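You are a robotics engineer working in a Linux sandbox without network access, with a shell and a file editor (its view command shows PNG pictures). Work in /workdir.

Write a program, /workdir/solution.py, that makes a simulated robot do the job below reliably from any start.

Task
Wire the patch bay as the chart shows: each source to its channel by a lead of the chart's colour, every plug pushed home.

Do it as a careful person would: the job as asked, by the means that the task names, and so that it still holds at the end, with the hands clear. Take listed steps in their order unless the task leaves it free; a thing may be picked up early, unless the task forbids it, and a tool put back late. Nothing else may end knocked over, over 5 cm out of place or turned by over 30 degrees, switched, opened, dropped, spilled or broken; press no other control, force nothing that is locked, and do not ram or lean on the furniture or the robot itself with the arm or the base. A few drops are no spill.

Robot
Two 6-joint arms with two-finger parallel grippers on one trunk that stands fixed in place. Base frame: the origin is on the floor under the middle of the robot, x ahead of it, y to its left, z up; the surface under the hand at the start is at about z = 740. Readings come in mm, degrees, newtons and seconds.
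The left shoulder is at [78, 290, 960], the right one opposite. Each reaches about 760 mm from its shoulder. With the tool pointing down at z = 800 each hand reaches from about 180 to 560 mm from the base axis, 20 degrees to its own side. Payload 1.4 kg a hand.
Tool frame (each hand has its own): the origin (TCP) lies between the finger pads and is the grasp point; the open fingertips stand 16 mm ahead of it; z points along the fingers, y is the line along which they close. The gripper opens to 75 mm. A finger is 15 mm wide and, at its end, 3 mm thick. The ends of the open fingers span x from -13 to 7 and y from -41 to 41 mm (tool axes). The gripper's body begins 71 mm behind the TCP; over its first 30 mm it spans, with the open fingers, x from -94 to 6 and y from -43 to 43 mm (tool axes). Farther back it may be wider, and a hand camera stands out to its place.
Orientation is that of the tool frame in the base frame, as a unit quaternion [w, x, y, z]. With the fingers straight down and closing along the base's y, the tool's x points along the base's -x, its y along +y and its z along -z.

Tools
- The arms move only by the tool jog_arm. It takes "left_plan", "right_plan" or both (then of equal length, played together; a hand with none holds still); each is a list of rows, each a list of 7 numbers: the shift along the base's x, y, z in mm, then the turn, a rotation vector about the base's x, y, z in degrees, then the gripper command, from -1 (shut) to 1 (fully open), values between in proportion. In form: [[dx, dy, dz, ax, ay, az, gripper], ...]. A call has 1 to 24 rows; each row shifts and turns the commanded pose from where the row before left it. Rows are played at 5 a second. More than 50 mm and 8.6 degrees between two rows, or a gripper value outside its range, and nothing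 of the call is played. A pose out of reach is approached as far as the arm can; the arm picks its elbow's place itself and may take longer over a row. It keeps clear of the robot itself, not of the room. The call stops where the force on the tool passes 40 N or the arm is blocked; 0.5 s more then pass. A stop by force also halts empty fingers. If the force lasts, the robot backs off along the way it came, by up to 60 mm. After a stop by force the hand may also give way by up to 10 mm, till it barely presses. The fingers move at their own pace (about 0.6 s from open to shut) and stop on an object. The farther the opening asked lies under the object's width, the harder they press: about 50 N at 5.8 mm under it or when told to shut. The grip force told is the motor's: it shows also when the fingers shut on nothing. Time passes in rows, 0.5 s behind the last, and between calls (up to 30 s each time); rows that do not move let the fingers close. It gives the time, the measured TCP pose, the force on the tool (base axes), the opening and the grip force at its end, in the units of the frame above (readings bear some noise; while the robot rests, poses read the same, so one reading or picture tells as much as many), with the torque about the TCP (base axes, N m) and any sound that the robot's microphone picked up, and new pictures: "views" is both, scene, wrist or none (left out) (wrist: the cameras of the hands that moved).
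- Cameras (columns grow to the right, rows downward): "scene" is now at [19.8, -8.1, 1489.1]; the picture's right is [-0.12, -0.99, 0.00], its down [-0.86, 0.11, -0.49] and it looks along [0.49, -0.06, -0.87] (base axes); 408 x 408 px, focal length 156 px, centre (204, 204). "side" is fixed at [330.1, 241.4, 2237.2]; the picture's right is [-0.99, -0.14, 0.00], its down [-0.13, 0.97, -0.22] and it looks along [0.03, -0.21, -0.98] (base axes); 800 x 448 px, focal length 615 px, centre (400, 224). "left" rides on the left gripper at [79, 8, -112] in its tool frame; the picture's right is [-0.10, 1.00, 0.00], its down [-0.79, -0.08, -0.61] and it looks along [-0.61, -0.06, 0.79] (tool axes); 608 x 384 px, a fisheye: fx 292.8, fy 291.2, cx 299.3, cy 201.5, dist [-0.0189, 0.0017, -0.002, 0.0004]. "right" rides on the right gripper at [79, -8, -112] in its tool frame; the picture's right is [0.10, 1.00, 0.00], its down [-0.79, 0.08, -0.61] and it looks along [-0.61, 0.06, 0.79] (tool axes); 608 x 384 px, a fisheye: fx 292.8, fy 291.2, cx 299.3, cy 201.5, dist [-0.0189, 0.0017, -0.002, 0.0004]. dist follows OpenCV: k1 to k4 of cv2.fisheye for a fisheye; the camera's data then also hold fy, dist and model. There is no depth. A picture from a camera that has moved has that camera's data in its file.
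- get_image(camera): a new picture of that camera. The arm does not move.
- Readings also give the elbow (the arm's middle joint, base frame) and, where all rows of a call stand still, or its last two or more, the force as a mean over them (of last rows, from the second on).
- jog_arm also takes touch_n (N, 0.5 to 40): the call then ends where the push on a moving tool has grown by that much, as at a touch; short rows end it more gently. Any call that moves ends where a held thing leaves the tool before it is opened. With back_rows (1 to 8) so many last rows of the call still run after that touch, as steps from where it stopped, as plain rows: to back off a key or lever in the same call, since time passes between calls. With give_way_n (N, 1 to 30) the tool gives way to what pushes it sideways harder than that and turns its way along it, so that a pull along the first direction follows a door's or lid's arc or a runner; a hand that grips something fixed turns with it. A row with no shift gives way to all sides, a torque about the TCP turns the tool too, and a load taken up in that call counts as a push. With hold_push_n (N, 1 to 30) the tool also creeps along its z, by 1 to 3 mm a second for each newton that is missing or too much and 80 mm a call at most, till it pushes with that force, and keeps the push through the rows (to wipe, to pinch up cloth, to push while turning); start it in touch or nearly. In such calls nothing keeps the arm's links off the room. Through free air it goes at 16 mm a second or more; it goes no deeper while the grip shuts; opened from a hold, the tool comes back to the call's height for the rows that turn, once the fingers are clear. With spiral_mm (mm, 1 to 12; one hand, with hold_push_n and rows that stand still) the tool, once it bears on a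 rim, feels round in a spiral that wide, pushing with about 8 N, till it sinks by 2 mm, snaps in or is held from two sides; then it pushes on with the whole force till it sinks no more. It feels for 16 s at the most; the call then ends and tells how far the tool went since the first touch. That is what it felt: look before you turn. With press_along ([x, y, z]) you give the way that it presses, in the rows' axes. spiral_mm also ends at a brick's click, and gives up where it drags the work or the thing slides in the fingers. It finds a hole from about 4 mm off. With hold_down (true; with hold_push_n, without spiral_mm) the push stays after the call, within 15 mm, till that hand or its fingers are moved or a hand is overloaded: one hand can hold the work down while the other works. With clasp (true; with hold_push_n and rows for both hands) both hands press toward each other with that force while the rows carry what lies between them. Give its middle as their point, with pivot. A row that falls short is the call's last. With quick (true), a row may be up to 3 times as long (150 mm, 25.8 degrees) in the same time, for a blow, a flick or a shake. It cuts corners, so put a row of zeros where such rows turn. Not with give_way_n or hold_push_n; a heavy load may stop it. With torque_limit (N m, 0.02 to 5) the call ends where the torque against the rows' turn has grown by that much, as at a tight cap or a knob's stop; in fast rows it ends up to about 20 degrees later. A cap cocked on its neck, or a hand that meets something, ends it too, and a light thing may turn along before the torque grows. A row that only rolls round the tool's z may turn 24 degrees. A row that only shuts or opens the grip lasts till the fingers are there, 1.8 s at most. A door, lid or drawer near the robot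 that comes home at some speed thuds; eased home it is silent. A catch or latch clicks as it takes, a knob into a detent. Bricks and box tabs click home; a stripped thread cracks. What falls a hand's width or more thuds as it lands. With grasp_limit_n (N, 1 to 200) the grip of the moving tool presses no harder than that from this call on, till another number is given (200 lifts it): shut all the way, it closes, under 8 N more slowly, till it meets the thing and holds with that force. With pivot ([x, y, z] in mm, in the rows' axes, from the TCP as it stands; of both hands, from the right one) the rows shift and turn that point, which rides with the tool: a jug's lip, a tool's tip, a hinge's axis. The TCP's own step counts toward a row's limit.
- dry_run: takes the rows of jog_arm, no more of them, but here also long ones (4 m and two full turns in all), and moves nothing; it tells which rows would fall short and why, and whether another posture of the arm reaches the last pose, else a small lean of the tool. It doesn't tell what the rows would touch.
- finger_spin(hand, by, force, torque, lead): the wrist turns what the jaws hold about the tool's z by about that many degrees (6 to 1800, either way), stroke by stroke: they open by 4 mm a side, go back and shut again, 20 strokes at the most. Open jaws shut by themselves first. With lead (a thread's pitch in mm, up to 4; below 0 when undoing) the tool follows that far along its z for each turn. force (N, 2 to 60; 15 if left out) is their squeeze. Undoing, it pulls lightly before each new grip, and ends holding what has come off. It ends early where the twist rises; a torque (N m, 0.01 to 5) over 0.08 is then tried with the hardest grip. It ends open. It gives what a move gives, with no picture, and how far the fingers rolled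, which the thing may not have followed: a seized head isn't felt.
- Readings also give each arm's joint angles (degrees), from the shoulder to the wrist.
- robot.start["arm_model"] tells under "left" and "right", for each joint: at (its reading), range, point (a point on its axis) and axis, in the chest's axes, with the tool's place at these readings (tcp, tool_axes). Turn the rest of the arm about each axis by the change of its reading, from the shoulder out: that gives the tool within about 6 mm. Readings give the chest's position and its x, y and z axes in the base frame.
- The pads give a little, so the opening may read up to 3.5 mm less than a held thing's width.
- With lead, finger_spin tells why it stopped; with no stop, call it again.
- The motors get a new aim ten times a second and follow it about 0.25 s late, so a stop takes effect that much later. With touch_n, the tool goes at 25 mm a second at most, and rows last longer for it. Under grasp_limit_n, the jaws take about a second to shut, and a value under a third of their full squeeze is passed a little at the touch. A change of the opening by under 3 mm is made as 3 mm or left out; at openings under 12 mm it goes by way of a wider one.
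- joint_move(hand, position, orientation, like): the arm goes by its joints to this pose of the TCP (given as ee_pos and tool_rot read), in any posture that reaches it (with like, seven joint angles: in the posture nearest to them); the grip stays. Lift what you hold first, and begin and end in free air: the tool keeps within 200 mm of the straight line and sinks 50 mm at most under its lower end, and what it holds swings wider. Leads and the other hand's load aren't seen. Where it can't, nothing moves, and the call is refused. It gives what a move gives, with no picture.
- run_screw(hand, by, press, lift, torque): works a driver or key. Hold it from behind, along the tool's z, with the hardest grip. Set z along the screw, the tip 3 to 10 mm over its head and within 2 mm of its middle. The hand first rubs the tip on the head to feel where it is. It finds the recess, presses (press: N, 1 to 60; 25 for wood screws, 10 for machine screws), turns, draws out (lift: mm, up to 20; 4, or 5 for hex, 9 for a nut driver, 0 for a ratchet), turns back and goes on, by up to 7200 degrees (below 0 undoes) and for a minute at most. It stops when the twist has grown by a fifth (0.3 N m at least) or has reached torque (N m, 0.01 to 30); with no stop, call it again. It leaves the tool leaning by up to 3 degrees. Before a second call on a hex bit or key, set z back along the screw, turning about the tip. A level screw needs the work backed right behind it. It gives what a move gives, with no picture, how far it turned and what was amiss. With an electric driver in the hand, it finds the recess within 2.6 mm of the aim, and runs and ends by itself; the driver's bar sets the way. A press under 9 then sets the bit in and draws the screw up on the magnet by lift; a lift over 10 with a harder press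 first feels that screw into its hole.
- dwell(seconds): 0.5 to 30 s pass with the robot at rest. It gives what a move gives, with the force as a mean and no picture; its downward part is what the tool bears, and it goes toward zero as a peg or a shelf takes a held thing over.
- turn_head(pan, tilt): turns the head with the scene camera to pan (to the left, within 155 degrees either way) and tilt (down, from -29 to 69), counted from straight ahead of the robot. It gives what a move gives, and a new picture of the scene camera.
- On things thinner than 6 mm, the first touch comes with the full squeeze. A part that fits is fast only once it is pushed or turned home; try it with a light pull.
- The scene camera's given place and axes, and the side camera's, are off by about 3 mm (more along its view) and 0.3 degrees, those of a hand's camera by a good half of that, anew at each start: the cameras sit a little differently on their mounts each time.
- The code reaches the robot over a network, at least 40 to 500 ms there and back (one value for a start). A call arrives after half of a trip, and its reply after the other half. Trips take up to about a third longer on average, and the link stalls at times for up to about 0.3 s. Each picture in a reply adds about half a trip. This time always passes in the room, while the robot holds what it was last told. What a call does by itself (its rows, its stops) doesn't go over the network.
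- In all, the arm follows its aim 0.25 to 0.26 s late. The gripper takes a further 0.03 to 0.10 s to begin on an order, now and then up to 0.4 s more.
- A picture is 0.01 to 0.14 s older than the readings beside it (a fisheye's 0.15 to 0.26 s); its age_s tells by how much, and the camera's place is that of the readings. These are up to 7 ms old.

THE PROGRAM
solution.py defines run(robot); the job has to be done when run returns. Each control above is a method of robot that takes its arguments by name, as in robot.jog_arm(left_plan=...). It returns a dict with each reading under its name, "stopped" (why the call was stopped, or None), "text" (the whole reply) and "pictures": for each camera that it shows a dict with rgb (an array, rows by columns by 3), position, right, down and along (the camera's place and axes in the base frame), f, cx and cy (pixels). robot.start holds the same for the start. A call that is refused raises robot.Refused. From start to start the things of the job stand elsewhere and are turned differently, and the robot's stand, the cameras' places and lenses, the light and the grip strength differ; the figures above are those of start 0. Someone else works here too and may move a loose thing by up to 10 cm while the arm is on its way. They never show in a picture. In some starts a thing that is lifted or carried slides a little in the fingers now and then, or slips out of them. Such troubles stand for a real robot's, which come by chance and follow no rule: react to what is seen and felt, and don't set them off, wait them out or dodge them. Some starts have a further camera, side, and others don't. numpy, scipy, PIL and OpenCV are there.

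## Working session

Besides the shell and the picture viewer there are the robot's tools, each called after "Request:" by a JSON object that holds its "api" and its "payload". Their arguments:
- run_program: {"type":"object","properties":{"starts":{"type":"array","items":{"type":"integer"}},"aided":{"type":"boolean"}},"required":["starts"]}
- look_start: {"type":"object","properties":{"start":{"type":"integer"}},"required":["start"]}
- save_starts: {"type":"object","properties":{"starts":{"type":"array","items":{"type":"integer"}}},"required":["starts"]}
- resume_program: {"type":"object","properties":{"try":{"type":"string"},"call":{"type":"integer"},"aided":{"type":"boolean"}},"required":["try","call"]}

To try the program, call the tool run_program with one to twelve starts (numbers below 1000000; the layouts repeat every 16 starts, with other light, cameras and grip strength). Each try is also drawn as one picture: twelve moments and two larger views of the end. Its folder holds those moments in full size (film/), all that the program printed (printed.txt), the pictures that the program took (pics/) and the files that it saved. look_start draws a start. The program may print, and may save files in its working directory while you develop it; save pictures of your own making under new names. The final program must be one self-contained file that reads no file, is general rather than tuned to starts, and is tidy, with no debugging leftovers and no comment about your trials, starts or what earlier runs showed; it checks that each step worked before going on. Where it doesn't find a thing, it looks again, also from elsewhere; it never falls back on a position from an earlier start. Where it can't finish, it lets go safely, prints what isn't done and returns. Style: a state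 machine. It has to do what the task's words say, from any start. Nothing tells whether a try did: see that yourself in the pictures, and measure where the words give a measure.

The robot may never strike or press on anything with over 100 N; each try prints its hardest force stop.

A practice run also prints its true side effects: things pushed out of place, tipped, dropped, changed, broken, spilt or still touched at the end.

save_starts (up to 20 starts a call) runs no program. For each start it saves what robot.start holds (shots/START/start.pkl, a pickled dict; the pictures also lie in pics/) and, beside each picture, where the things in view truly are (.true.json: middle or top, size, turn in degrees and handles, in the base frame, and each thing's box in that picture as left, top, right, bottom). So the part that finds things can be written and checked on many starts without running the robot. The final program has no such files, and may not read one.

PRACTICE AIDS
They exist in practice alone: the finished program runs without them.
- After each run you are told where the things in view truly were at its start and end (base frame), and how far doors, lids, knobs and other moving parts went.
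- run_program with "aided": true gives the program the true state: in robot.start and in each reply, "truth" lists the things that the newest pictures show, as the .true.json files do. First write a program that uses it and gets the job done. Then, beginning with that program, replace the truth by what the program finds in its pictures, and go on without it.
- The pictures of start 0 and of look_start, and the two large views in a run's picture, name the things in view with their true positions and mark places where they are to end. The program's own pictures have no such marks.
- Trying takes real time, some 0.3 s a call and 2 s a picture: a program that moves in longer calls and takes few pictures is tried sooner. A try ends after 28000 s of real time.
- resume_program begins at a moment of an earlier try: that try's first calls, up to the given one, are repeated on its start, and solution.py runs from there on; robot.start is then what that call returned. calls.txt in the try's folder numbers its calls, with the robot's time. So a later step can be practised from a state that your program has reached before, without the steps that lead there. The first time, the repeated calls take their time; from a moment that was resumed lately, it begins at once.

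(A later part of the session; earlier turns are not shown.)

```bash
cd /workdir && cat src/i_fitter.py src/j_plan.py
```

```text
# ---------------------------------------------------------------------------
# Handling the leads
# ---------------------------------------------------------------------------

# How an arm stands to a jack: its roll about the plug, and the jacks that must be empty for that.
Stance = collections.namedtuple("Stance", "cost arm jack roll empty")


class Fitter(Cell):
    """Picks plugs up, carries and lays their leads, and pushes them into the jacks."""

    LANE = -125.0                   # bay x along which leads are carried and laid
    HOME_DEPTH = 28.0               # a pin that shows deeper than this is home
    FORCES = (16.0, 21.0, 24.0, 24.0) + (28.0,) * 4
    HOLD_FORCE = 28.0
    NUDGES = ((0, 0), (0, 0), (0, 2.5), (0, -2.5), (2.5, 0), (-2.5, 0))

    def __init__(self, robot):
        super().__init__(robot)
        self.seen_bay = self.bay    # as the working hand's last picture shows it
        self.holder = None          # the arm that is at the bay's top
        self.depths = {}            # how deep each plug was last seen in its jack

    # -- picking up and putting down

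    @staticmethod
    def hover(pose):
        return pose.nudged(45 * UP + 10 * np.cross(pose.axes[:, 1], UP))

    def pick(self, arm, plug, grip, raised):
        """Take a plug from the table, or from the cords on which it may lie raised, and lift it a little."""
        self.travel(arm, self.hover(grip.on(plug)), look=True, opening=grip.opening)
        for reach in (18, 9, 9):
            guess = Plug(plug.colour, [*plug.centre[:2], TABLE_Z + PLUG_RADIUS + 2 * raised], heading(plug.yaw))
            shifts = np.arange(-reach, reach + 1, 1.5)
            found = fit_plug(arm.view, guess, np.cross(UP, guess.axis), (14, 14, 1.2 + 2 * raised, 14, 1.5 + 3 * raised),
                             (shifts[::2], shifts, (0,), (-14, -7, 0, 7, 14), (0,)))
            if found.quality < 0.55:
                raise Setback(f"the {plug.colour} plug isn't where it was")
            surprise, plug = found.gap(plug) + abs(wrap(found.yaw - plug.yaw)), found
            if surprise < 18:
                break
            arm.move(self.hover(grip.on(plug)), look=True)
        pose = grip.on(plug)
        arm.settle(pose.nudged(15 * UP), -UP, run=10, rest=0)
        arm.move(pose.nudged(-2 * UP), speed=12, rest=0)
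        arm.press(-2.0 * UP, arm.pose([7, 0, 16]), rows=2, rest=0)
        arm.grip(0.0)
        if grip.askew and arm.width > 13.2:
            arm.grip(arm.width + 8)
            arm.grip(0.0)
        if not 10.0 < arm.width < 14.5:
            arm.grip(grip.opening)
            raise Setback(f"the fingers didn't close on the {plug.colour} plug alone")
        arm.gripped = arm.held = grip.held(plug.colour)
        arm.follow(self.hover(pose), speed=20, look=True)
        self.see_held(arm)

    def see_held(self, arm):
        """Find the plug between the fingers in the newest picture."""
        found = fit_plug(arm.view.placed(arm.mount), arm.gripped, np.array([0.0, 1.0, 0.0]), (3, 3, 3, 0.7, 7),
                         ((-6, 0, 6), np.arange(-4, 5), np.arange(-7, 8), (0,), np.arange(-15, 16, 3)))
        if arm.width < 9 or found.quality < 0.38:
            raise Setback(f"the {found.colour} plug doesn't show between the fingers")
        arm.held = found

    def put_down(self, arm, spot):
        """Set the held plug on the table and let go."""
        pose = pose_for(arm.held, spot)
        arm.move(pose.nudged(25 * UP), pose.nudged(-3 * UP), speed=15, rest=0)
        arm.held = None
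        arm.play([arm.reading], rest=0)
        arm.grip(26.0)
        arm.follow(pose.nudged(45 * UP), speed=25, rest=0)

    # -- carrying

    @staticmethod
    def hanging(arm, held, point, height):
        """A pose in which the lead's other plug hangs with its tip at a height over a point, or None."""
        for tilt in (55, 42, 68, 30):
            axes = attitude(arm.radial(point), tilt)
            pose = Frame(point * [1, 1, 0] + (TABLE_Z + height) * UP - hanging_tip(held, axes), axes)
            if arm.room(pose) > 0:
                return pose
        return None

    def carry(self, arm, start, goal):
        """Lift the held lead clear of the table and take it round the bay to hang over a point."""
        x, y, _ = self.bay.inverse(start)
        first = np.array([min(x, 20), y if x < -40 else np.sign(y) * max(abs(y), BAY_LENGTH / 2 + 80), 0])
        last = self.bay.inverse(goal)
        corners = [first]
        if abs(first[1] - last[1]) > 60:
            corners.append([min(self.LANE, first[0]), first[1], 0])
        corners = self.bay(corners + [last])
        poses = [arm.pose.nudged(max(TABLE_Z + 130 - arm.pose.origin[2], 0) * UP)]
        for a, b in zip(corners, corners[1:]):
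            for point in np.linspace(a, b, int(np.linalg.norm(b - a) / 70) + 2)[:-1]:
                poses += list(filter(None, (self.hanging(arm, arm.held, point, height) for height in (110, 80, 50, 20, -10))))[:1]
        end = self.hanging(arm, arm.held, goal, 25)
        if end is None:
            raise Setback(f"the {arm.hand} arm can't lift the lead there")
        arm.move(*poses, end, speed=30, rest=5)

    @staticmethod
    def lay(arm, landing, end, **options):
        """Lower a hanging lead so that its other plug tips over into the landing; then go on to a pose."""
        touching = arm.pose.nudged(-25 * UP)
        arm.move(touching, touching.nudged(-45 * landing.axis - 45 * UP), end, speed=18, **options)

    def bring(self, arm, end, **options):
        """Take a plug to a pose in a bow over what lies between, and clear of the plugs in their jacks."""
        x, y, z = self.bay.inverse((arm.pose.origin + end.origin) / 2)
        middle = self.bay([min(x, self.LANE + 10) if abs(y) < BAY_LENGTH / 2 + 50 else x, y, max(z, 110)])
        arm.move(Frame(middle, attitude(*(angles_of(arm.pose.axes) + angles_of(end.axes)) / 2)), end, speed=22, **options)

    # -- plugging in

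    def slant(self, stance):
        """The direction in which the hand stands off from the plug, as seen along the jack."""
        return self.bay.axes @ turn([stance.roll, 0, 0]) @ UP

    def at_jack(self, held, stance, depth, bay=None):
        """The pose in which a held plug's tip is so far in its jack."""
        return pose_for(held, jack_plug(bay or self.seen_bay, stance.jack, held.colour, depth), stance.roll)

    def over_jack(self, held, stance):
        """The pose from which the hand looks at the jack before it goes down to it."""
        offset = 60 * self.slant(stance)
        return self.at_jack(held, stance, -28, self.bay).nudged(offset + (135 - JACKS[stance.jack, 2] - offset[2]) * UP)

    def see_bay(self, arm, anew=False):
        """Find the bay in the newest picture: afresh, or close to where the last one showed it."""
        bay, count = self.panel.locate(arm.view, self.bay) if anew else self.panel.track(arm.view, self.seen_bay)
        if count < (9 if anew else 5):
            raise Setback("the bay's front doesn't show")
        self.seen_bay = bay
        if anew and count >= 14 and gap(upright(bay), self.bay)[0] > 20:
            self.bay = upright(bay)

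    def tip_place(self, arm, jack):
        """Where the held plug's tip is from the jack's mouth, in the bay's axes."""
        self.see_bay(arm)
        self.see_held(arm)
        return self.seen_bay.inverse(arm.pose(arm.held.tip)) - JACKS[jack]

    def enter(self, stance):
        """From over a jack, bring the pin into its mouth."""
        arm, jack = stance.arm, stance.jack
        self.see_bay(arm, anew=True)
        self.see_held(arm)
        lower = self.at_jack(arm.held, stance, -22)
        beside = lower.nudged(60 * self.slant(stance))
        arm.move(beside.nudged((arm.pose.origin[2] - beside.origin[2]) * UP), beside, lower, speed=20, look=True)
        self.see_bay(arm)
        for nudge in self.NUDGES:
            offset = np.array([0, *nudge])
            for _ in range(5):
                pose = self.at_jack(arm.held, stance, -5).nudged(self.seen_bay.axes @ offset)
                arm.settle(pose, self.seen_bay.axes[:, 0], look=True)
                miss = self.tip_place(arm, jack) - offset - [-5, 0, 0]
                askew = np.linalg.norm(np.cross(arm.pose.axes @ arm.held.axis, self.seen_bay.axes[:, 0]))
                if np.hypot(*miss[1:]) < 1.3 and abs(miss[0]) < 4 and askew < 0.04:
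                    break
            inward = self.seen_bay.axes[:, 0]
            arm.play([arm.aim + step * arm.way(inward) for step in np.linspace(0, 10 - miss[0], 5)[1:]], rest=0)
            arm.press(6.0 * inward, arm.pose(arm.held.tip), advance=7, look=True)
            depth, *aside = self.tip_place(arm, jack)
            if depth > 7.5 and np.hypot(*aside) < 2.5:
                self.depths[jack] = depth
                return
            arm.relax(rest=0)
        raise Setback(f"the plug didn't find {jack_name(jack)}")

    def hold_pose(self, arm, jack, beside):
        """A pose in which a hand can press on the bay's top while the other pushes from the pose `beside`, or None.

        The robot keeps its arms' aims apart, so these must be clear of each other as well as the arms.
        """
        pusher, options = arm.fellow, []
        joints = pusher.chain.solve(beside)
        give = pusher.give(joints, 26 * self.bay.axes[:, 0])
        bones, aimed = pusher.skeleton(joints), np.vstack([pusher.skeleton(joints + share * give) for share in (0.3, 0.65, 1)])
        for y, yaw, tilt in itertools.product(np.linspace(-190, 190, 20), (-90, -65, -40), (10, 25, 40)):
            away = arm.side * (y - JACKS[jack, 1])
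            if away > 0:
                options.append((abs(away - 110) / 100 + tilt / 60 + (yaw + 90) / 100, y, arm.side * yaw, tilt))
        for _, y, yaw, tilt in sorted(options):
            axes = self.bay.axes @ attitude(yaw, tilt)
            pose = Frame(self.bay([BAY_DEPTH / 2, y, BAY_HEIGHT]) - axes @ [0, 0, 17], axes)
            if arm.room(pose) > 2 and arm.room(pose.nudged(45 * UP)) > 0:
                joints = arm.chain.solve(pose)
                pressing = joints + arm.give(joints, -self.HOLD_FORCE * UP)
                if cdist(arm.skeleton(joints), bones).min() > 112 and cdist(arm.skeleton(pressing), aimed).min() > 92:
                    return pose
        return None

    def hold_bay(self, stance):
        """Press on the bay's top, so that it stays put while the other hand pushes."""
        arm = stance.arm.fellow
        pose = (self.hold_pose(arm, stance.jack, stance.arm.pose)
                or self.hold_pose(arm, stance.jack, self.at_jack(USUAL_HOLD, stance, 12, self.bay)))
        if pose is None:
            raise Setback("no hand can hold the bay")
        self.aside.discard(arm.hand)
        self.holder = arm
        arm.move(pose.nudged(self.bay.axes @ [-30, arm.side * 110, 90]), pose.nudged(40 * UP), opening=1.0, rest=0)
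        arm.move(pose.nudged(-5 * UP), speed=15, rest=0)
        arm.press(-self.HOLD_FORCE * UP, arm.pose([0, 0, 17]), advance=1)

    def let_go_bay(self):
        arm, self.holder = self.holder, None
        arm.relax(rest=0)
        arm.move(arm.pose.nudged(40 * UP), self.rest_pose(arm), rest=0)
        self.aside.add(arm.hand)

    def seat(self, stance):
        """Push the entered plug home, harder and harder, and once more when it seems to be there."""
        arm, jack, last = stance.arm, stance.jack, 0.0
        self.hold_bay(stance)
        for force in self.FORCES:
            force = min(force, 22.0) if last > self.HOME_DEPTH + 2 else force
            arm.press(force * self.seen_bay.axes[:, 0], arm.pose(arm.held.tip), advance=4, wiggle=2.5, look=True)
            self.depths[jack] = depth = self.tip_place(arm, jack)[0]
            if last > self.HOME_DEPTH and (depth < last + 1.5 or depth > PIN_LENGTH + 3):
                break
            last = depth
        arm.relax()
        self.let_go_bay()

    def release(self, stance):
        """Let go of a plug in its jack and draw back to look at it."""
        arm, back, slant = stance.arm, -self.seen_bay.axes[:, 0], self.slant(stance)
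        arm.held = None
        arm.grip(21.0)
        arm.follow(*(arm.pose.nudged(way) for way in (14 * slant + 5 * back, 45 * slant + 20 * back,
                                                      50 * slant + 25 * (back + UP))), speed=20, look=True)

    def depth_seen(self, view, jack, colour):
        """How deep a picture shows a plug in its jack: zero if the jack is empty, None if it doesn't show."""
        bay = self.seen_bay
        if jack in self.panel.matches(view, bay, 2, 0.97)[2]:
            return 0.0
        found = fit_plug(view, jack_plug(bay, jack, colour), bay.axes[:, 1], (12, 0.7, 0.7, 1.5, 1.5),
                         (np.arange(-24, 3, 2), (0,), (0,), (0,), (0,)))
        return float(bay.inverse(found.tip)[0]) if found.quality > 0.55 else None

    def regrip(self, stance, colour, depth):
        """From over it, take hold again of a plug that is part of the way in its jack."""
        arm, held, slant = stance.arm, PLUGGING_GRIPS[0].held(colour), self.slant(stance)
        pose = self.at_jack(held, stance, depth - 2)
        arm.move(pose.nudged(55 * slant), speed=20, rest=0, opening=24.0)
        arm.settle(pose.nudged(25 * slant), -slant, look=True)
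        self.see_bay(arm)
        arm.settle(self.at_jack(held, stance, depth - 2), -slant, run=15)
        arm.grip(0.0, look=True)
        arm.gripped = arm.held = held
        self.tip_place(arm, stance.jack)


# ---------------------------------------------------------------------------
# Planning
# ---------------------------------------------------------------------------

Hold = collections.namedtuple("Hold", "cost arm plug grip")     # without a grip, the lead has to be shifted first
Move = collections.namedtuple("Move", "cost lead stance hold landing")
NO_HOLD = Hold(np.inf, None, None, None)
NO_MOVE = Move(np.inf, None, None, None, None)


def cheapest(options, default=None):
    return min(options, key=lambda option: option[0], default=default)


def nearness(a, b, reach):
    """From 0, for sets of points that keep `reach` apart as seen from above, to 1 where they touch."""
    return 1 - cdist(a[:, :2], b[:, :2]).min(initial=reach) / reach


def clash(new, old):
    """What it costs to lay one lead where another lies: plugs get buried, lie on cords or can be mixed up."""
    plugs, others = new.plug_points, old.plug_points
    return (12 * nearness(new.points, others, 36) + 8 * nearness(plugs, old.cord, 55) ** 2
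            + 3 * bool(old.plugs) * nearness(new.cord, old.cord, 25)
            + 2 * (new.colour == old.colour) * nearness(plugs, others, 90))


class Planner(Fitter):
    """Chooses the next move.

    One lead is wired at a time: while its first plug goes in, the other is laid on a free part of
    the table, to be picked up next. A plug in a source's jack bars the straight way to the channel
    beneath, which the hand then reaches leaning to a side where the sources are still empty.
    """

    # Rolls of the hand, what they cost, and how many sources on that side they need empty at a channel.
    ROLLS = ((0, 0.0, 0), (22, 0.4, 1), (-22, 0.4, 1), (47, 1.2, 2), (-47, 1.2, 2))
    # Landings of the free plug: its x, its y from the first jack, its yaw, and how far its cord then draws it back.
    LANDINGS = ((-120, 200, 62, 30), (-135, 105, 60, -18))
    SHIFT_COST = 7.0

    def __init__(self, robot):
        super().__init__(robot)
        self.chart = []
        self.dropped = set()        # wires that have been given up
        self.table = None           # the outline of where things have been seen to lie
        self.failed_holds = []
        self.failed_stances = collections.Counter()
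        self.known_stances = {}

    def wires_with(self, plugs):
        """The wires that have so many of their plugs in."""
        return [wire for wire in self.chart
                if sum(jack in self.filled for jack in wire.jacks) == plugs and wire not in self.dropped]

    def wire_of(self, jack):
        return next(wire for wire in self.chart if jack in wire.jacks)

    @property
    def loops(self):
        return [self.loop(wire) for wire in self.wires_with(2)]

    def loose(self, colour):
        """The loose leads of a colour, the surest first."""
        leads = [lead for lead in self.leads if lead.colour == colour and lead.jack is None]
        return sorted((lead for lead in leads if len(lead.plugs) == 2 or lead.plugs[0].quality > 0.7 and len(lead.cord) > 8),
                      key=lambda lead: -sum(plug.quality for plug in lead.plugs))

    def wanted(self, colour):
        return sum(wire.colour == colour for wire in self.wires_with(0))

    def note_table(self):
        corners = self.bay([(x, y, 0) for x in (-150, BAY_DEPTH) for y in (-BAY_LENGTH / 2, BAY_LENGTH / 2)])
        self.table = ConvexHull(np.vstack([corners] + [lead.points for lead in self.leads if len(lead.plugs) == 2])[:, :2])

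    def brink(self, lead):
        """What it costs to lay a lead's plugs beyond where the table is known to be."""
        beyond = lead.plug_points[:, :2] @ self.table.equations[:, :2].T + self.table.equations[:, 2]
        return (max(beyond.max(), 0) / 20) ** 2

    # -- what the arms can do

    def try_stance(self, arm, jack, roll, cost, neighbours):
        """The stance with a roll at a jack, or None if the arm can't take it while the other holds the bay."""
        column, side, empty = jack % COLUMNS, int(np.sign(roll)), set()
        if jack >= COLUMNS:
            empty = {column + side * step for step in range(int(neighbours > 1), neighbours + 1)} & set(range(COLUMNS))
        stance = Stance(cost, arm, jack, roll, frozenset(empty))
        poses = [self.at_jack(USUAL_HOLD, stance, depth, self.bay) for depth in (-22, 30, 12)]
        room = min(map(arm.room, poses + [self.over_jack(USUAL_HOLD, stance)]))
        if room < 1 or not self.hold_pose(arm.fellow, jack, poses[-1]):
            return None
        joints = arm.chain.solve(poses[-1])
        aim = joints + arm.give(joints, 24 * self.bay.axes[:, 0], poses[-1](USUAL_HOLD.tip))
        if np.any((aim < arm.chain.low + 3) | (aim > arm.chain.high - 3)):
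            return None
        cost += 2 * max(1 - room / 10, 0)
        if neighbours > 1 and jack >= COLUMNS:
            cost += 0.8 * (side * (self.wire_of(column).jacks[1] - jack) > 0)       # the cord from above runs that way
        return stance._replace(cost=cost)

    def stances(self, jack, filled):
        """The stances at a jack that are open while some jacks are filled, best first."""
        key = (jack, self.bay)
        if key not in self.known_stances:
            tried = (self.try_stance(arm, jack, *roll) for arm in self.arms for roll in self.ROLLS)
            self.known_stances[key] = list(filter(None, tried))
        return sorted((stance._replace(cost=stance.cost + 1.5 * self.failed_stances[stance[1:]])
                       for stance in self.known_stances[key] if stance.empty.isdisjoint(filled)), key=lambda stance: stance.cost)

    def surroundings(self, plug):
        """Points of the other plugs and the cords round a plug."""
        parts = [np.zeros((0, 3))]
        for lead in self.leads + self.loops:
            parts.append(lead.cord[np.linalg.norm(lead.cord - plug.boot, axis=1) > 25] if plug in lead.plugs else lead.cord)
            parts += [np.linspace(other.boot, other.tip, 12) + side * np.cross(UP, other.axis)
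                      for other in lead.plugs if other is not plug for side in (-5, 5)]
        points = np.vstack(parts)
        return points[np.linalg.norm((points - plug.centre)[:, :2], axis=1) < 70]

    def best_hold(self, arm, plug, grips, around=np.zeros((0, 3))):
        """The best of some grips for a plug on the table."""
        best = NO_HOLD
        for grip in grips:
            if grip.cost >= best.cost:
                break
            pose = grip.on(plug)
            room = arm.room(pose)
            if room < 2 or arm.room(self.hover(pose)) < 0 or self.hand_clearance(pose) < 6:
                continue
            cost = grip.cost + max(1 - room / 10, 0) + 2 * np.clip(1 - finger_clearance(plug, grip, around) / 6, 0, 1.5)
            cost += sum(0.7 + 1.5 * (old.grip is grip) for old in self.failed_holds if old.arm is arm and old.plug.gap(plug) < 25)
            best = cheapest([best, Hold(cost, arm, plug, grip)])
        return best

    def plugging_hold(self, arm, plug, around=np.zeros((0, 3))):
        """The best way for an arm to take a plug so that it can be plugged in."""
        across = np.clip((100 - arm.side * plug.centre[1]) / 50, 0, 6)
        failed = sum(old.arm is arm and old.grip is None and old.plug.gap(plug) < 60 for old in self.failed_holds)
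        shift = Hold(self.SHIFT_COST + across + 4 * failed, arm, plug, None)
        return cheapest([self.best_hold(arm, plug, PLUGGING_GRIPS, around), shift])

    def holds(self, lead):
        """The best holds on a loose lead for each arm and side of the landing; the cord's bend should face that side."""
        holds = collections.defaultdict(lambda: NO_HOLD if lead.plugs else Hold(self.SHIFT_COST, None, None, None))
        for (plug, other), arm in itertools.product(zip(lead.plugs, lead.plugs[::-1]), self.arms):
            hold, bend = self.plugging_hold(arm, plug, self.surroundings(plug)), np.cross(plug.axis, other.centre - plug.centre)[2]
            for side in (1, -1):
                cost = hold.cost + (side * bend <= 0) + 2 * (other is plug)
                holds[arm, side] = cheapest([holds[arm, side], hold._replace(cost=cost)])
        return holds

    # -- the order of work

    def second_move(self, lead):
        """The move that brings the free plug of a lead in a jack to its own jack."""
        plug, jack = lead.plugs[0], sum(self.wire_of(lead.jack).jacks) - lead.jack
        holds = {arm: self.plugging_hold(arm, plug, self.surroundings(plug)) for arm in self.arms}
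        return cheapest((Move(stance.cost + holds[stance.arm].cost, lead, stance, holds[stance.arm], None)
                         for stance in self.stances(jack, self.filled)), NO_MOVE)

    def first_move(self):
        """The move that begins the cheapest order of all the wires that are left."""
        stock = []
        for colour in COLOURS:
            known = self.loose(colour)
            known = known[:max(sum(len(lead.plugs) == 2 for lead in known), self.wanted(colour))]
            stock += known + [Lead(colour, [], np.zeros((0, 3))) for _ in range(self.wanted(colour) - len(known))]
        holds, loops = {lead: self.holds(lead) for lead in stock}, {wire: self.loop(wire) for wire in self.chart}

        @functools.cache
        def landing(jack, side, shape):
            """A landing, the arms that can make it, what it costs each arm to pick up, and how it clashes."""
            (x, y, yaw, drawn), wire = shape, self.wire_of(jack)
            plug = Plug(wire.colour, self.bay([x, JACKS[jack, 1] + side * y, PLUG_RADIUS]), self.bay.axes @ heading(side * yaw))
            lying = [Plug(plug.colour, plug.centre - (drawn + swing) * plug.axis, heading(plug.yaw + side * swing))
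                     for swing in (-12, 4, 20)]
            half = self.half_plugged(jack, lying[1])
            picks = {arm: self.brink(half) + np.mean([self.plugging_hold(arm, each).cost for each in lying]) for arm in self.arms}
            clashes = {lead: max(clash(half, lead), clash(loops[wire], lead)) for lead in stock}
            clashes.update({other: clash(half, loops[other]) for other in self.chart})
            return plug, [arm for arm in self.arms if self.hanging(arm, USUAL_HOLD, plug.tip, 35)], picks, clashes

        stances = functools.cache(self.stances)

        @functools.cache
        def routes(wires):
            """The ways to do one of the wires that are left, whichever lead is used."""
            done = [wire for wire in self.chart if wire not in wires and wire not in self.dropped]
            filled, found = frozenset(self.filled).union(*(wire.jacks for wire in done)), []
            for wire, order, side, shape in itertools.product(wires, (1, -1), (1, -1), self.LANDINGS):
                first, second = wire.jacks[::order]
                plug, able, picks, clashes = landing(first, side, shape)
                cost = min((stance.cost + picks[stance.arm] for stance in stances(second, filled | {first})), default=np.inf)
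                best = {stance.arm: stance for stance in stances(first, filled)[::-1] if stance.arm in able}
                if best and cost < np.inf:
                    found.append((cost + sum(clashes[other] for other in done), wire, side, plug, clashes, best.values()))
            return found

        @functools.cache
        def plan(wires, leads):
            best = NO_MOVE if wires else NO_MOVE._replace(cost=0.0)
            for cost, wire, side, plug, clashes, options in routes(wires):
                cost += sum(map(clashes.get, leads))
                for lead in leads:
                    if lead.colour == wire.colour:
                        rest = cost - clashes[lead] + plan(wires - {wire}, leads - {lead}).cost
                        for stance in options:
                            hold = holds[lead][stance.arm, side]
                            if rest + stance.cost + hold.cost < best.cost:
                                best = Move(rest + stance.cost + hold.cost, lead, stance, hold, plug)
            return best

        return plan(frozenset(self.wires_with(0)), frozenset(stock))

    # -- shifting a lead to where it can be taken

    def spots(self, lead, taken, taker):
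        """Ways to lay a lead, best first, in which an arm can pick up the plug by which it was taken.

        Its other end stays where it is if the cord allows that; if not, a loose lead is laid along the lane.
        """
        others, spots = [other for other in self.leads + self.loops if other is not lead], []
        ends = [plug for plug in lead.plugs if plug is not taken]
        end = jack_plug(self.bay, lead.jack, lead.colour) if lead.jack is not None else (ends or [None])[0]
        places = [(x, y) for x in (-150, -125, -100) for y in range(-420, 421, 30)]
        places += [(x, side * y) for x in range(-60, 141, 40) for y in range(270, 421, 30) for side in (1, -1)]
        for (x, y), yaw in itertools.product(places, range(-120, 121, 20)):
            plug = Plug(lead.colour, self.bay([x, y, PLUG_RADIUS]), self.bay.axes @ heading(yaw))
            if end is not None and np.linalg.norm(plug.boot - 60 * plug.axis - end.boot + 60 * end.axis) < 140 and plug.gap(end) > 40:
                laid, cost = Lead(lead.colour, [plug], cord_between(plug, end), lead.jack), 0.0
            elif lead.jack is None and abs(yaw) >= 40 and x <= -100:
                back = -np.sign(yaw)
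                last = Plug(lead.colour, self.bay([self.LANE + 10, y + back * 290, PLUG_RADIUS]), back * self.bay.axes[:, 1])
                laid, cost = Lead(lead.colour, [plug, last], cord_between(plug, last)), 2.0
            else:
                continue
            pose = PLUGGING_GRIPS[0].on(plug)
            room = min(taker.room(pose), taker.room(self.hover(pose)))
            if room > 3 and self.hand_clearance(pose) > 12:
                alone = Lead(lead.colour, [plug], np.zeros((0, 3)))
                cost += sum(clash(alone, other) + (0.5 if other.plugs else 0.04) * clash(laid, other) for other in others)
                spots.append((cost + self.brink(laid) + 2 * max(1 - room / 15, 0) + plug.gap(taken) / 400, laid))
        return sorted(spots, key=lambda spot: spot[0])

    def best_spot(self, arm, held, spots):
        """The first of the spots that an arm can serve with a plug held so."""
        for cost, laid in spots:
            pose = pose_for(held, laid.plugs[0])
            if (min(arm.room(pose), arm.room(pose.nudged(45 * UP))) > 3 and self.hand_clearance(pose) > 12
                    and all(self.hanging(arm, held, last.tip, 35) for last in laid.plugs[1:])):
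                return cost, laid
        return np.inf, None

    def hold_for_shift(self, move):
        """The best way to take a lead so that it can be laid down again within better reach."""
        holds = []
        for plug in move.lead.plugs:
            spots = self.spots(move.lead, plug, move.stance.arm)
            for arm, flipped in itertools.product(self.arms, (False, True)):
                grips = [grip for grip in PLAIN_GRIPS if (abs(grip.swing) > 90) == flipped]
                hold = self.best_hold(arm, plug, grips, self.surroundings(plug))
                if hold.grip:
                    holds.append(hold._replace(cost=hold.cost + self.best_spot(arm, hold.grip.held(plug.colour), spots)[0]))
        return cheapest(holds, NO_HOLD)
```

```bash
cd /workdir && cat src/k_job.py work/dev.py work/mk.py work/ed.py
```

```text
# ---------------------------------------------------------------------------
# The job, as a state machine
# ---------------------------------------------------------------------------

State = enum.Enum("State", "FIND_BAY READ_CHART SEARCH PLAN PICK CARRY SHIFT ENTER SEAT CHECK REGRIP INSPECT RECOVER FINISH")


class Job(Planner):
    """Each state is a method that does one step, checks it and names the next state."""

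    HANDLING = (State.PICK, State.CARRY, State.SHIFT, State.ENTER, State.SEAT, State.CHECK, State.REGRIP)
    MOST_SETBACKS = 70
    MOST_TRIES = 9                  # moves toward one jack
    # Places in the bay's frame from which the table is searched: first these, then those of the next row.
    SEARCH_POINTS = (((-110, -80), (-130, -320), (20, -340), (170, -340), (-110, 110), (-130, 320), (20, 340), (170, 340)),
                     ((-60, -440), (100, -450), (260, -320), (-170, -180), (-170, 200), (-60, 480), (100, 480), (260, 340)))

    def __init__(self, robot):
        super().__init__(robot)
        self.state = State.FIND_BAY
        self.failed_state = None
        self.setbacks = 0
        self.counts = collections.Counter()
        self.current = None         # the move that is under way
        self.shifting = False
        self.mates = {}             # where the free plug of a lead in a jack is expected
        self.arm = self.right
        self.stance = None          # how the jack that is being worked on is reached

    def run(self):
        while self.state is not State.FINISH:
            try:
                self.state = getattr(self, self.state.name.lower() + "_state")()
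            except (Setback, self.arm.robot.Refused) as setback:
                print(f"{self.state.name}: {setback}")
                self.setbacks += 1
                if self.state is not State.RECOVER:
                    self.failed_state = self.state
                self.state = State.RECOVER if self.setbacks < self.MOST_SETBACKS else State.FINISH
        self.finish()

    def again(self, *what):
        """Count one more try at something."""
        self.counts[what] += 1
        return self.counts[what]

    # -- getting to know the place

    def find_bay_state(self):
        if self.again("bay") > 4:
            return State.FINISH
        self.find_bay()
        self.calibrate()
        return State.READ_CHART

    def read_chart_state(self):
        if self.again("chart") > 3:
            return State.FINISH
        readings = []
        for view in self.chart_views():
            chart = read_chart(view, self.bay)
            if chart is not None and chart in readings:
                self.chart = chart
                return State.SEARCH
            readings.append(chart)
        raise Setback("no two pictures of the chart gave the same reading")

    def all_found(self):
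        return all(sum(len(lead.plugs) == 2 for lead in self.loose(colour)) >= self.wanted(colour) for colour in COLOURS)

    def search_state(self):
        """Look over the table, and again at every plug that was seen without its fellow."""
        turn_by = (0, 35, -35)[(self.again("search") - 1) % 3]
        for points in self.SEARCH_POINTS:
            for x, y in points:
                if self.all_found():
                    break
                self.survey(self.bay([x, y, 0]), yaw=turn_by)
            for lead in sorted(self.leads, key=lambda lead: -lead.plugs[0].quality):
                for yaw in (turn_by, turn_by + 40):
                    if lead in self.leads and lead.jack is None and len(lead.plugs) == 1 and not self.all_found():
                        self.survey(lead.plugs[0].boot - 25 * lead.plugs[0].axis, yaw=yaw)
        if self.table is None:
            self.note_table()
        return State.PLAN

    def find_mate(self, jack, expected):
        """Find the free plug of the lead that is in a jack: a plug of its colour that wasn't lying there before."""
        colour, anchor = self.filled[jack], jack_plug(self.bay, jack, self.filled[jack])
        self.leads = [lead for lead in self.leads if lead.jack != jack]
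        before = list(self.leads)
        lane = [self.bay([self.LANE, JACKS[jack, 1] + y, 0]) for y in (0, 200, -200)]
        lane.sort(key=lambda point: np.linalg.norm(point - expected))
        for yaw, point in [(0, expected), (35, expected), (-35, expected)] + list(itertools.product((0, 35, -35), lane)):
            self.survey(point, self.arm if yaw == 0 else None, yaw)
            found = []
            for lead in self.leads:
                for plug in lead.plugs:
                    if (lead.jack is None and lead.colour == colour and plug.gap(anchor) < CORD_LENGTH + 50
                            and not any(old.has(plug) and len(old.plugs) + (old.jack is not None) == 2 for old in before)):
                        doubt = np.linalg.norm(plug.centre - expected) / 100 + 4 * (1 - plug.quality) + 2 * (len(lead.plugs) - 1)
                        found.append((doubt, lead, plug))
            doubt, lead, plug = cheapest(found, (np.inf, None, None))
            if doubt < (2.2 if point is expected else 4.5):
                self.leads = [old for old in self.leads if old is not lead] + [self.half_plugged(jack, plug)]
                return True
        return False

    # -- choosing

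    def plan_state(self):
        wires = self.wires_with(1)[:1] or self.wires_with(0)
        if not wires:
            return State.INSPECT
        plugged = [jack for jack in wires[0].jacks if jack in self.filled]
        halves = [lead for lead in self.leads if lead.jack in plugged]
        if plugged and not halves:
            expected = self.mates.get(plugged[0], self.bay([self.LANE, JACKS[plugged[0], 1], 0]))
            if not self.find_mate(plugged[0], expected) and self.again("mate", wires[0]) > 1:
                self.dropped.add(wires[0])
            return State.PLAN
        move = self.second_move(halves[0]) if halves else self.first_move()
        if move.lead is None:
            self.dropped.add(min(wires, key=lambda wire: len(self.stances(wire.jacks[1], self.filled))))
            return State.PLAN
        if self.again("move", move.stance.jack) > self.MOST_TRIES:
            self.dropped.add(self.wire_of(move.stance.jack))
            return State.PLAN
        if not move.lead.plugs:
            self.again("move", move.stance.jack)
            return State.SEARCH
        self.shifting, self.failed_state = move.hold.grip is None, None
        self.current = move._replace(hold=self.hold_for_shift(move)) if self.shifting else move
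        if np.isinf(self.current.hold.cost):
            self.failed_holds.append(move.hold)
            self.forget(move.lead)
            return State.PLAN
        self.arm, self.stance = self.current.hold.arm, move.stance
        return State.PICK

    def forget(self, lead, point=None):
        """Drop what is known of a lead, and look for it where it was or near a point."""
        self.leads = [other for other in self.leads if other is not lead]
        self.look_for(lead.jack, lead.plug_points.mean(0) if point is None else point)

    def look_for(self, jack, point):
        """Look near a point for a loose lead, or note to look there for the free plug of the lead in a jack."""
        if jack in self.filled:
            self.mates[jack] = point
            return
        for yaw in (0, 35):
            self.survey(point, yaw=yaw)
            if self.all_found():
                break

    # -- moving a plug

    def pick_state(self):
        lead, (_, arm, plug, grip) = self.current.lead, self.current.hold
        raised = nearness(Lead(plug.colour, [plug], lead.cord).plug_points, self.surroundings(plug), 9) > 0
        self.pick(arm, plug, grip, raised)
        self.leads = [other for other in self.leads if other is not lead]
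        if self.shifting:
            return State.SHIFT
        slid = abs((arm.held.centre - USUAL_HOLD.centre) @ USUAL_HOLD.axis)
        if bite(arm.held) < 2.5 or slid > 8.5 or arm.held.axis @ USUAL_HOLD.axis < np.cos(np.radians(13)):
            raise Setback(f"the {plug.colour} plug sits badly in the fingers")
        return State.CARRY

    def carry_state(self):
        arm, move = self.arm, self.current
        end = self.over_jack(arm.held, move.stance)
        if move.lead.jack is None:
            self.current = move._replace(lead=Lead(move.lead.colour, [move.hold.plug], np.zeros((0, 3))))
            self.carry(arm, move.lead.points.mean(0), move.landing.tip)
            self.lay(arm, move.landing, end, look=True)
            self.mates[move.stance.jack] = move.landing.centre
        else:
            self.bring(arm, end, look=True)
        return State.ENTER

    def shift_state(self):
        """Lay the held lead down where the arm that is to plug it in can take it well."""
        arm, (_, lead, stance, hold, _) = self.arm, self.current
        _, laid = self.best_spot(arm, arm.held, self.spots(lead, hold.plug, stance.arm))
        if laid is None:
            raise Setback("there is no place to lay the lead")
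        above = pose_for(arm.held, laid.plugs[0]).nudged(45 * UP)
        if len(laid.plugs) == 2:
            self.carry(arm, lead.points.mean(0) if len(lead.cord) else arm.pose(arm.held.boot), laid.plugs[1].tip)
            self.lay(arm, laid.plugs[1], above, rest=0)
        else:
            self.bring(arm, above, rest=0)
        self.put_down(arm, laid.plugs[0])
        self.leads = [other for other in self.leads if other is not lead]
        if lead.jack is None:
            self.survey(laid.points.mean(0))
        self.look_for(lead.jack, laid.plugs[0].centre)
        return State.PLAN

    # -- plugging in

    def enter_state(self):
        self.enter(self.stance)
        return State.SEAT

    def seat_state(self):
        self.seat(self.stance)
        return State.CHECK

    def view_jack(self, stance, aside=0.0):
        """Look at a jack from over it, or from so far to one side."""
        pose = self.over_jack(USUAL_HOLD, stance)
        further = pose.nudged(self.bay.axes @ [-10, aside, 15])
        self.travel(stance.arm, further if stance.arm.room(further) > 0 else pose, look=True, opening=21.0)
        self.see_bay(stance.arm, anew=True)

    def check_state(self):
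        """Let go, and see from above whether the plug is home; if it stays hidden, go by what the hand saw."""
        stance, depth = self.stance, None
        arm, jack, wire = stance.arm, stance.jack, self.wire_of(stance.jack)
        if arm.held is not None:
            self.release(stance)
            self.see_bay(arm, anew=True)
            depth = self.depth_seen(arm.view, jack, wire.colour)
        for aside in (0, -45, 45):
            if not depth:
                self.view_jack(stance, aside)
                depth = self.depth_seen(arm.view, jack, wire.colour)
                if depth == 0:
                    self.filled.pop(jack, None)
                    print(f"CHECK: {jack_name(jack)} is empty")
                    self.look_for(sum(wire.jacks) - jack, self.bay([-80, JACKS[jack, 1], 0]))
                    return State.PLAN
        self.filled[jack], self.depths[jack] = wire.colour, depth or self.depths[jack]
        if self.depths[jack] < self.HOME_DEPTH and self.again("seat", jack) <= 3:
            return State.REGRIP
        return State.PLAN

    def regrip_state(self):
        jack = self.stance.jack
        self.regrip(self.stance, self.filled[jack], self.depths[jack])
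        return State.SEAT

    def inspect_state(self):
        """Look at all the plugs once more, and go back to any that doesn't seem to be home."""
        if self.again("inspect") > 4:
            return State.FINISH
        readings = collections.defaultdict(list)
        for column in range(0, COLUMNS, 2):
            for stance in self.stances(column, ())[:1]:
                self.view_jack(stance)
                for jack, colour in self.filled.items():
                    depth = self.depth_seen(stance.arm.view, jack, colour) if abs(jack % COLUMNS - column) <= 3 else None
                    if depth is not None:
                        readings[jack].append(depth)
        for jack, depths in readings.items():
            if len(depths) > 1 and sorted(depths)[len(depths) // 2] < self.HOME_DEPTH:
                self.depths[jack] = float(np.median(depths))
                for stance in self.stances(jack, self.filled)[:1]:
                    if self.again("revisit", jack) <= 2:
                        self.arm, self.stance = stance.arm, stance
                        return State.CHECK
        return State.FINISH

    # -- setbacks and the end

    def recover_state(self):
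        """Get the hands free of whatever they bear on, and go on from what is true now."""
        arm, failed = self.arm, self.failed_state
        if failed not in self.HANDLING:
            return failed
        arm.relax()
        if self.holder is not None:
            self.let_go_bay()
        if failed in (State.SEAT, State.CHECK, State.REGRIP):
            self.release(self.stance)
            return State.CHECK
        move, holding = self.current, arm.held is not None and arm.width > 9
        jack = move.stance.jack
        self.failed_holds.append(move.hold)
        if holding and failed is State.ENTER:
            self.failed_stances[move.stance[1:]] += 1
            back = -self.bay.axes[:, 0]
            arm.follow(arm.pose.nudged(25 * back), arm.pose.nudged(30 * back + 60 * self.slant(move.stance)), speed=15)
            if self.again("enter", jack) % 2:
                arm.move(self.over_jack(arm.held, move.stance), look=True)
                return State.ENTER
        if holding and failed is not State.SHIFT:
            return State.SHIFT
        if holding and self.again("drop", self.counts["move", jack], jack) <= 2:
            self.drop_gently(arm)
        where = arm.pose(move.hold.grip.held("red").boot) * [1, 1, 0] + TABLE_Z * UP
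        arm.held = None
        arm.grip(max(arm.opening, 26.0))
        arm.follow(arm.pose.nudged(max(TABLE_Z + 120 - arm.pose.origin[2], 0) * UP), speed=20, rest=0)
        self.forget(move.lead, None if failed is State.PICK else where)
        return State.PLAN

    def drop_gently(self, arm):
        """Lower the held plug to the table in the lane, and let go."""
        y = self.bay.inverse(arm.pose.origin)[1]
        for yaw in sorted(range(-180, 180, 20), key=lambda yaw: abs(wrap(yaw - yaw_of(arm.pose.axes @ arm.held.axis)))):
            spot = Plug(arm.held.colour, self.bay([self.LANE, y, PLUG_RADIUS]), heading(yaw))
            pose = pose_for(arm.held, spot)
            if arm.room(pose) > 0 and self.hand_clearance(pose) > 6:
                return self.put_down(arm, spot)

    def finish(self):
        """Leave both hands clear, and tell what isn't done."""
        for arm in self.arms:
            try:
                arm.relax()
                if arm.held is not None and arm.width > 9:
                    self.drop_gently(arm)
                self.step_aside(arm)
            except (Setback, arm.robot.Refused) as setback:
                print(f"FINISH: {setback}")
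        faults = [] if self.chart else ["the bay and its chart couldn't be read"]
        for wire in self.chart:
            for jack in wire.jacks:
                if jack not in self.filled:
                    faults.append(f"{jack_name(jack)} lacks its {wire.colour} plug")
                elif self.depths[jack] < self.HOME_DEPTH:
                    faults.append(f"the plug in {jack_name(jack)} isn't home")
        print("Not done: " + "; ".join(faults) if faults else "The bay is wired as the chart shows.")


def run(robot):
    Job(robot).run()

# ===== development harness =====
import pickle,time,sys,types,base64,zlib,traceback,builtins
np.set_printoptions(precision=1,suppress=True,linewidth=220)
_F=open('out.txt','w'); LOG=[]; CALL=[0]; NOW=[0.0]; _LF=open('log.pkl','wb')
_T0=time.time(); CAP=[2600,14]
def say(*a): _F.write('[%d %.0fs] '%(CALL[0],NOW[0])+' '.join(map(str,a))+'\n'); _F.flush()
_NP=[0]
def print(*a):
    say('PRINT',*a); _NP[0]+=1
    if _NP[0]<6 or str(a[0]).startswith(('Not done','The bay')): builtins.print(CALL[0],str(a[0])[:200])
_m=types.ModuleType('sol'); sys.modules['sol']=_m
def _pack(v):
    d=dict(v.__dict__); d['rgb']=cv2.imencode('.jpg',v.rgb,[cv2.IMWRITE_JPEG_QUALITY,97,cv2.IMWRITE_JPEG_SAMPLING_FACTOR,cv2.IMWRITE_JPEG_SAMPLING_FACTOR_444])[1].tobytes()
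    d['layers']={'clear':cv2.imencode('.png',v.layers['clear'].astype(np.uint8))[1].tobytes()}; return d
def _unpack(v,d):
    v.__dict__.update(d); v.rgb=cv2.imdecode(np.frombuffer(d['rgb'],np.uint8),1); v.layers={'clear':cv2.imdecode(np.frombuffer(d['layers']['clear'],np.uint8),0).astype(np.float32)}
View.__getstate__=_pack; View.__setstate__=_unpack
Arm.__getstate__=lambda s:{k:v for k,v in s.__dict__.items() if k!='robot'}
for _k,_v in list(globals().items()):
    if isinstance(_v,type) and (_v.__module__==__name__ or _k in('State','Wire','Hold','Move','Stance')): _v.__module__='sol'; setattr(_m,_k,_v)
def record(kind,**k): pickle.dump(dict(k,kind=kind,call=CALL[0],t=NOW[0]),_LF); _LF.flush()
_take=Arm.take; _send=Arm.send; SENDER=[None]
def send(s,*a): SENDER[0]=s; return _send(s,*a)
Arm.send=send
def take(s,reply):
    aim=s.aim; _take(s,reply)
    if s is not SENDER[0]: return
    CALL[0]+=1; NOW[0]=reply['t']
    who=[f.name for f in traceback.extract_stack()[:-1] if f.name not in ('play','run','<module>','take','wrapped','send','_run_code','_run_module_as_main')][-4:]
    F=reply.get(s.hand+'_mean force',reply[s.hand+'_wrist_force'])
    extra=[l for l in reply['text'].split('\n') if l.split(':')[0] not in reply or 'sound' in l or 'reach' in l]
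    pic=s.hand in reply['pictures']
    say(' ',s.hand[0],'/'.join(who),s.pose.origin,angles_of(s.pose.axes),'lag',aim-s.reading,'F',F,'w',s.width,'PIC'*pic,reply['stopped'] or '',extra or '')
    record('call',hand=s.hand,who=who,aim=aim,reading=s.reading,pose=s.pose,F=F,width=s.width,view=s.view if pic else None,mount=s.mount,truth=reply.get('truth'))
Arm.take=take
def snapshot(obj): record('state',blob=zlib.compress(pickle.dumps(obj)))

def _wrap(cls,name,f):
    old=getattr(cls,name)
    def wrapped(self,*a,**k):
        r=old(self,*a,**k); f(self,r,*a); return r
    setattr(cls,name,wrapped)
def hs(p):
    q=p.moved(PLUGGING_GRIPS[0].tool); return '%s pitch %.1f yaw %.1f q %.2f'%(q.centre,np.degrees(np.arcsin(q.axis[2])),q.yaw,p.quality)
def ls(l): return l.colour[0]+('' if l.jack is None else '@%d'%l.jack)+'/'.join('(%d,%d,%d)'%(*p.centre[:2],p.yaw) for p in l.plugs)
_wrap(Fitter,'tip_place',lambda s,r,arm,j:say('TIP',j,r,'held',hs(arm.held),'dir',100*(s.seen_bay.axes.T@arm.pose.axes@arm.held.axis)[1:],'bay',s.seen_bay([0,0,50]),'%.1f'%yaw_of(s.seen_bay.axes[:,0])))
_wrap(Fitter,'pick',lambda s,r,arm,p,g,*a:say('PICKED',p.colour,p.centre,round(p.yaw),(g.tilt,g.roll,g.swing),'w',arm.width,hs(arm.held),'bite %.1f'%bite(arm.held)))
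_wrap(Fitter,'depth_seen',lambda s,r,v,j,c:say('DEPTH',j,r))
_wrap(Cell,'note',lambda s,r,v:say('LEADS',' '.join(map(ls,s.leads))))

def jn(j): return 'UL'[j//9]+str(j%9+1)
def bp(s,p): return '(%d,%d,%d)'%(*s.bay.inverse(p.centre)[:2],wrap(p.yaw-yaw_of(s.bay.axes[:,0])))
def _state(name):
    old=getattr(Job,name)
    def wrapped(s):
        if name in('plan_state','enter_state','check_state','inspect_state','recover_state','search_state'): snapshot(s)
        if name=='plan_state' and (NOW[0]>CAP[0] or s.setbacks>CAP[1]): say('CAPPED'); return State.FINISH
        t=time.process_time(); say('STATE',name); r=old(s)
        if name=='plan_state' and r is State.PICK:
            m=s.current; h=m.hold
            say('MOVE',jn(m.stance.jack)+m.stance.arm.hand[0]+'%+d'%m.stance.roll,h.arm.hand,m.lead.colour,'SHIFT'*s.shifting,'from',bp(s,h.plug),'grip',(h.grip.tilt,h.grip.roll,h.grip.swing),'cost %.1f'%h.cost,'land '+bp(s,m.landing) if m.landing else '','cpu %.1f'%(time.process_time()-t))
        if name=='read_chart_state': say('CHART',s.chart,s.bay.origin,yaw_of(s.bay.axes[:,0]))
        return r
    setattr(Job,name,wrapped)
for _n in [n for n in dir(Job) if n.endswith('_state')]: _state(_n)
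_wrap(Job,'find_mate',lambda s,r,j,e:say('MATE',jn(j),r,'expected',s.bay.inverse(e)[:2],[bp(s,l.plugs[0]) for l in s.leads if l.jack==j]))
def run(robot):
    try:
        if 'RESUME' in globals():
            job=pickle.loads(zlib.decompress(base64.b64decode(RESUME)))
            for a in job.arms: a.robot=robot
        else: job=Job(robot)
        job.run(); say('END bay',job.bay.origin,job.seen_bay.origin,'setbacks',job.setbacks,'real',time.time()-_T0,'cpu',time.process_time(),time.ctime(_T0)); snapshot(job)
    except Exception: say('CRASH',traceback.format_exc()[-1500:]); builtins.print('CRASH')
import sys,pickle,glob,base64
s=''.join(open(f).read() for f in sorted(glob.glob('/workdir/src/[a-y]_*.py')))
s+=open('/workdir/work/dev.py').read()
for f in sys.argv[1:]:
    if ':' in f:
        name,call=f.split(':'); g={}; exec(open('/workdir/work/dbg.py').read(),g)
        r=[r for r in g['load'](name) if r['kind']=='state' and r['call']<=int(call)][-1]; print('resume at call',r['call'])
        s+='\nRESUME=%r\nCALL[0]=%d\n'%(base64.b64encode(r['blob']),r['call'])
    else: s+=open(f).read()
open('/workdir/solution.py','w').write(s); print('built',len(s))
def sub(f,a,b,n=1):
    s=open(f).read(); assert s.count(a)>=1,(f,a); open(f,'w').write(s.replace(a,b,n))
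def between(f,a,b,new):
    s=open(f).read(); i=s.index(a); j=s.index(b,i) if b else len(s); open(f,'w').write(s[:i]+new+s[j:])
A,B,C,D,E_,F,G,H,I,J,K=['/workdir/src/'+n+'.py' for n in 'a_base b_arm c_plug d_bay e_table f_chart g_grip h_cell i_fitter j_plan k_job'.split()]
```

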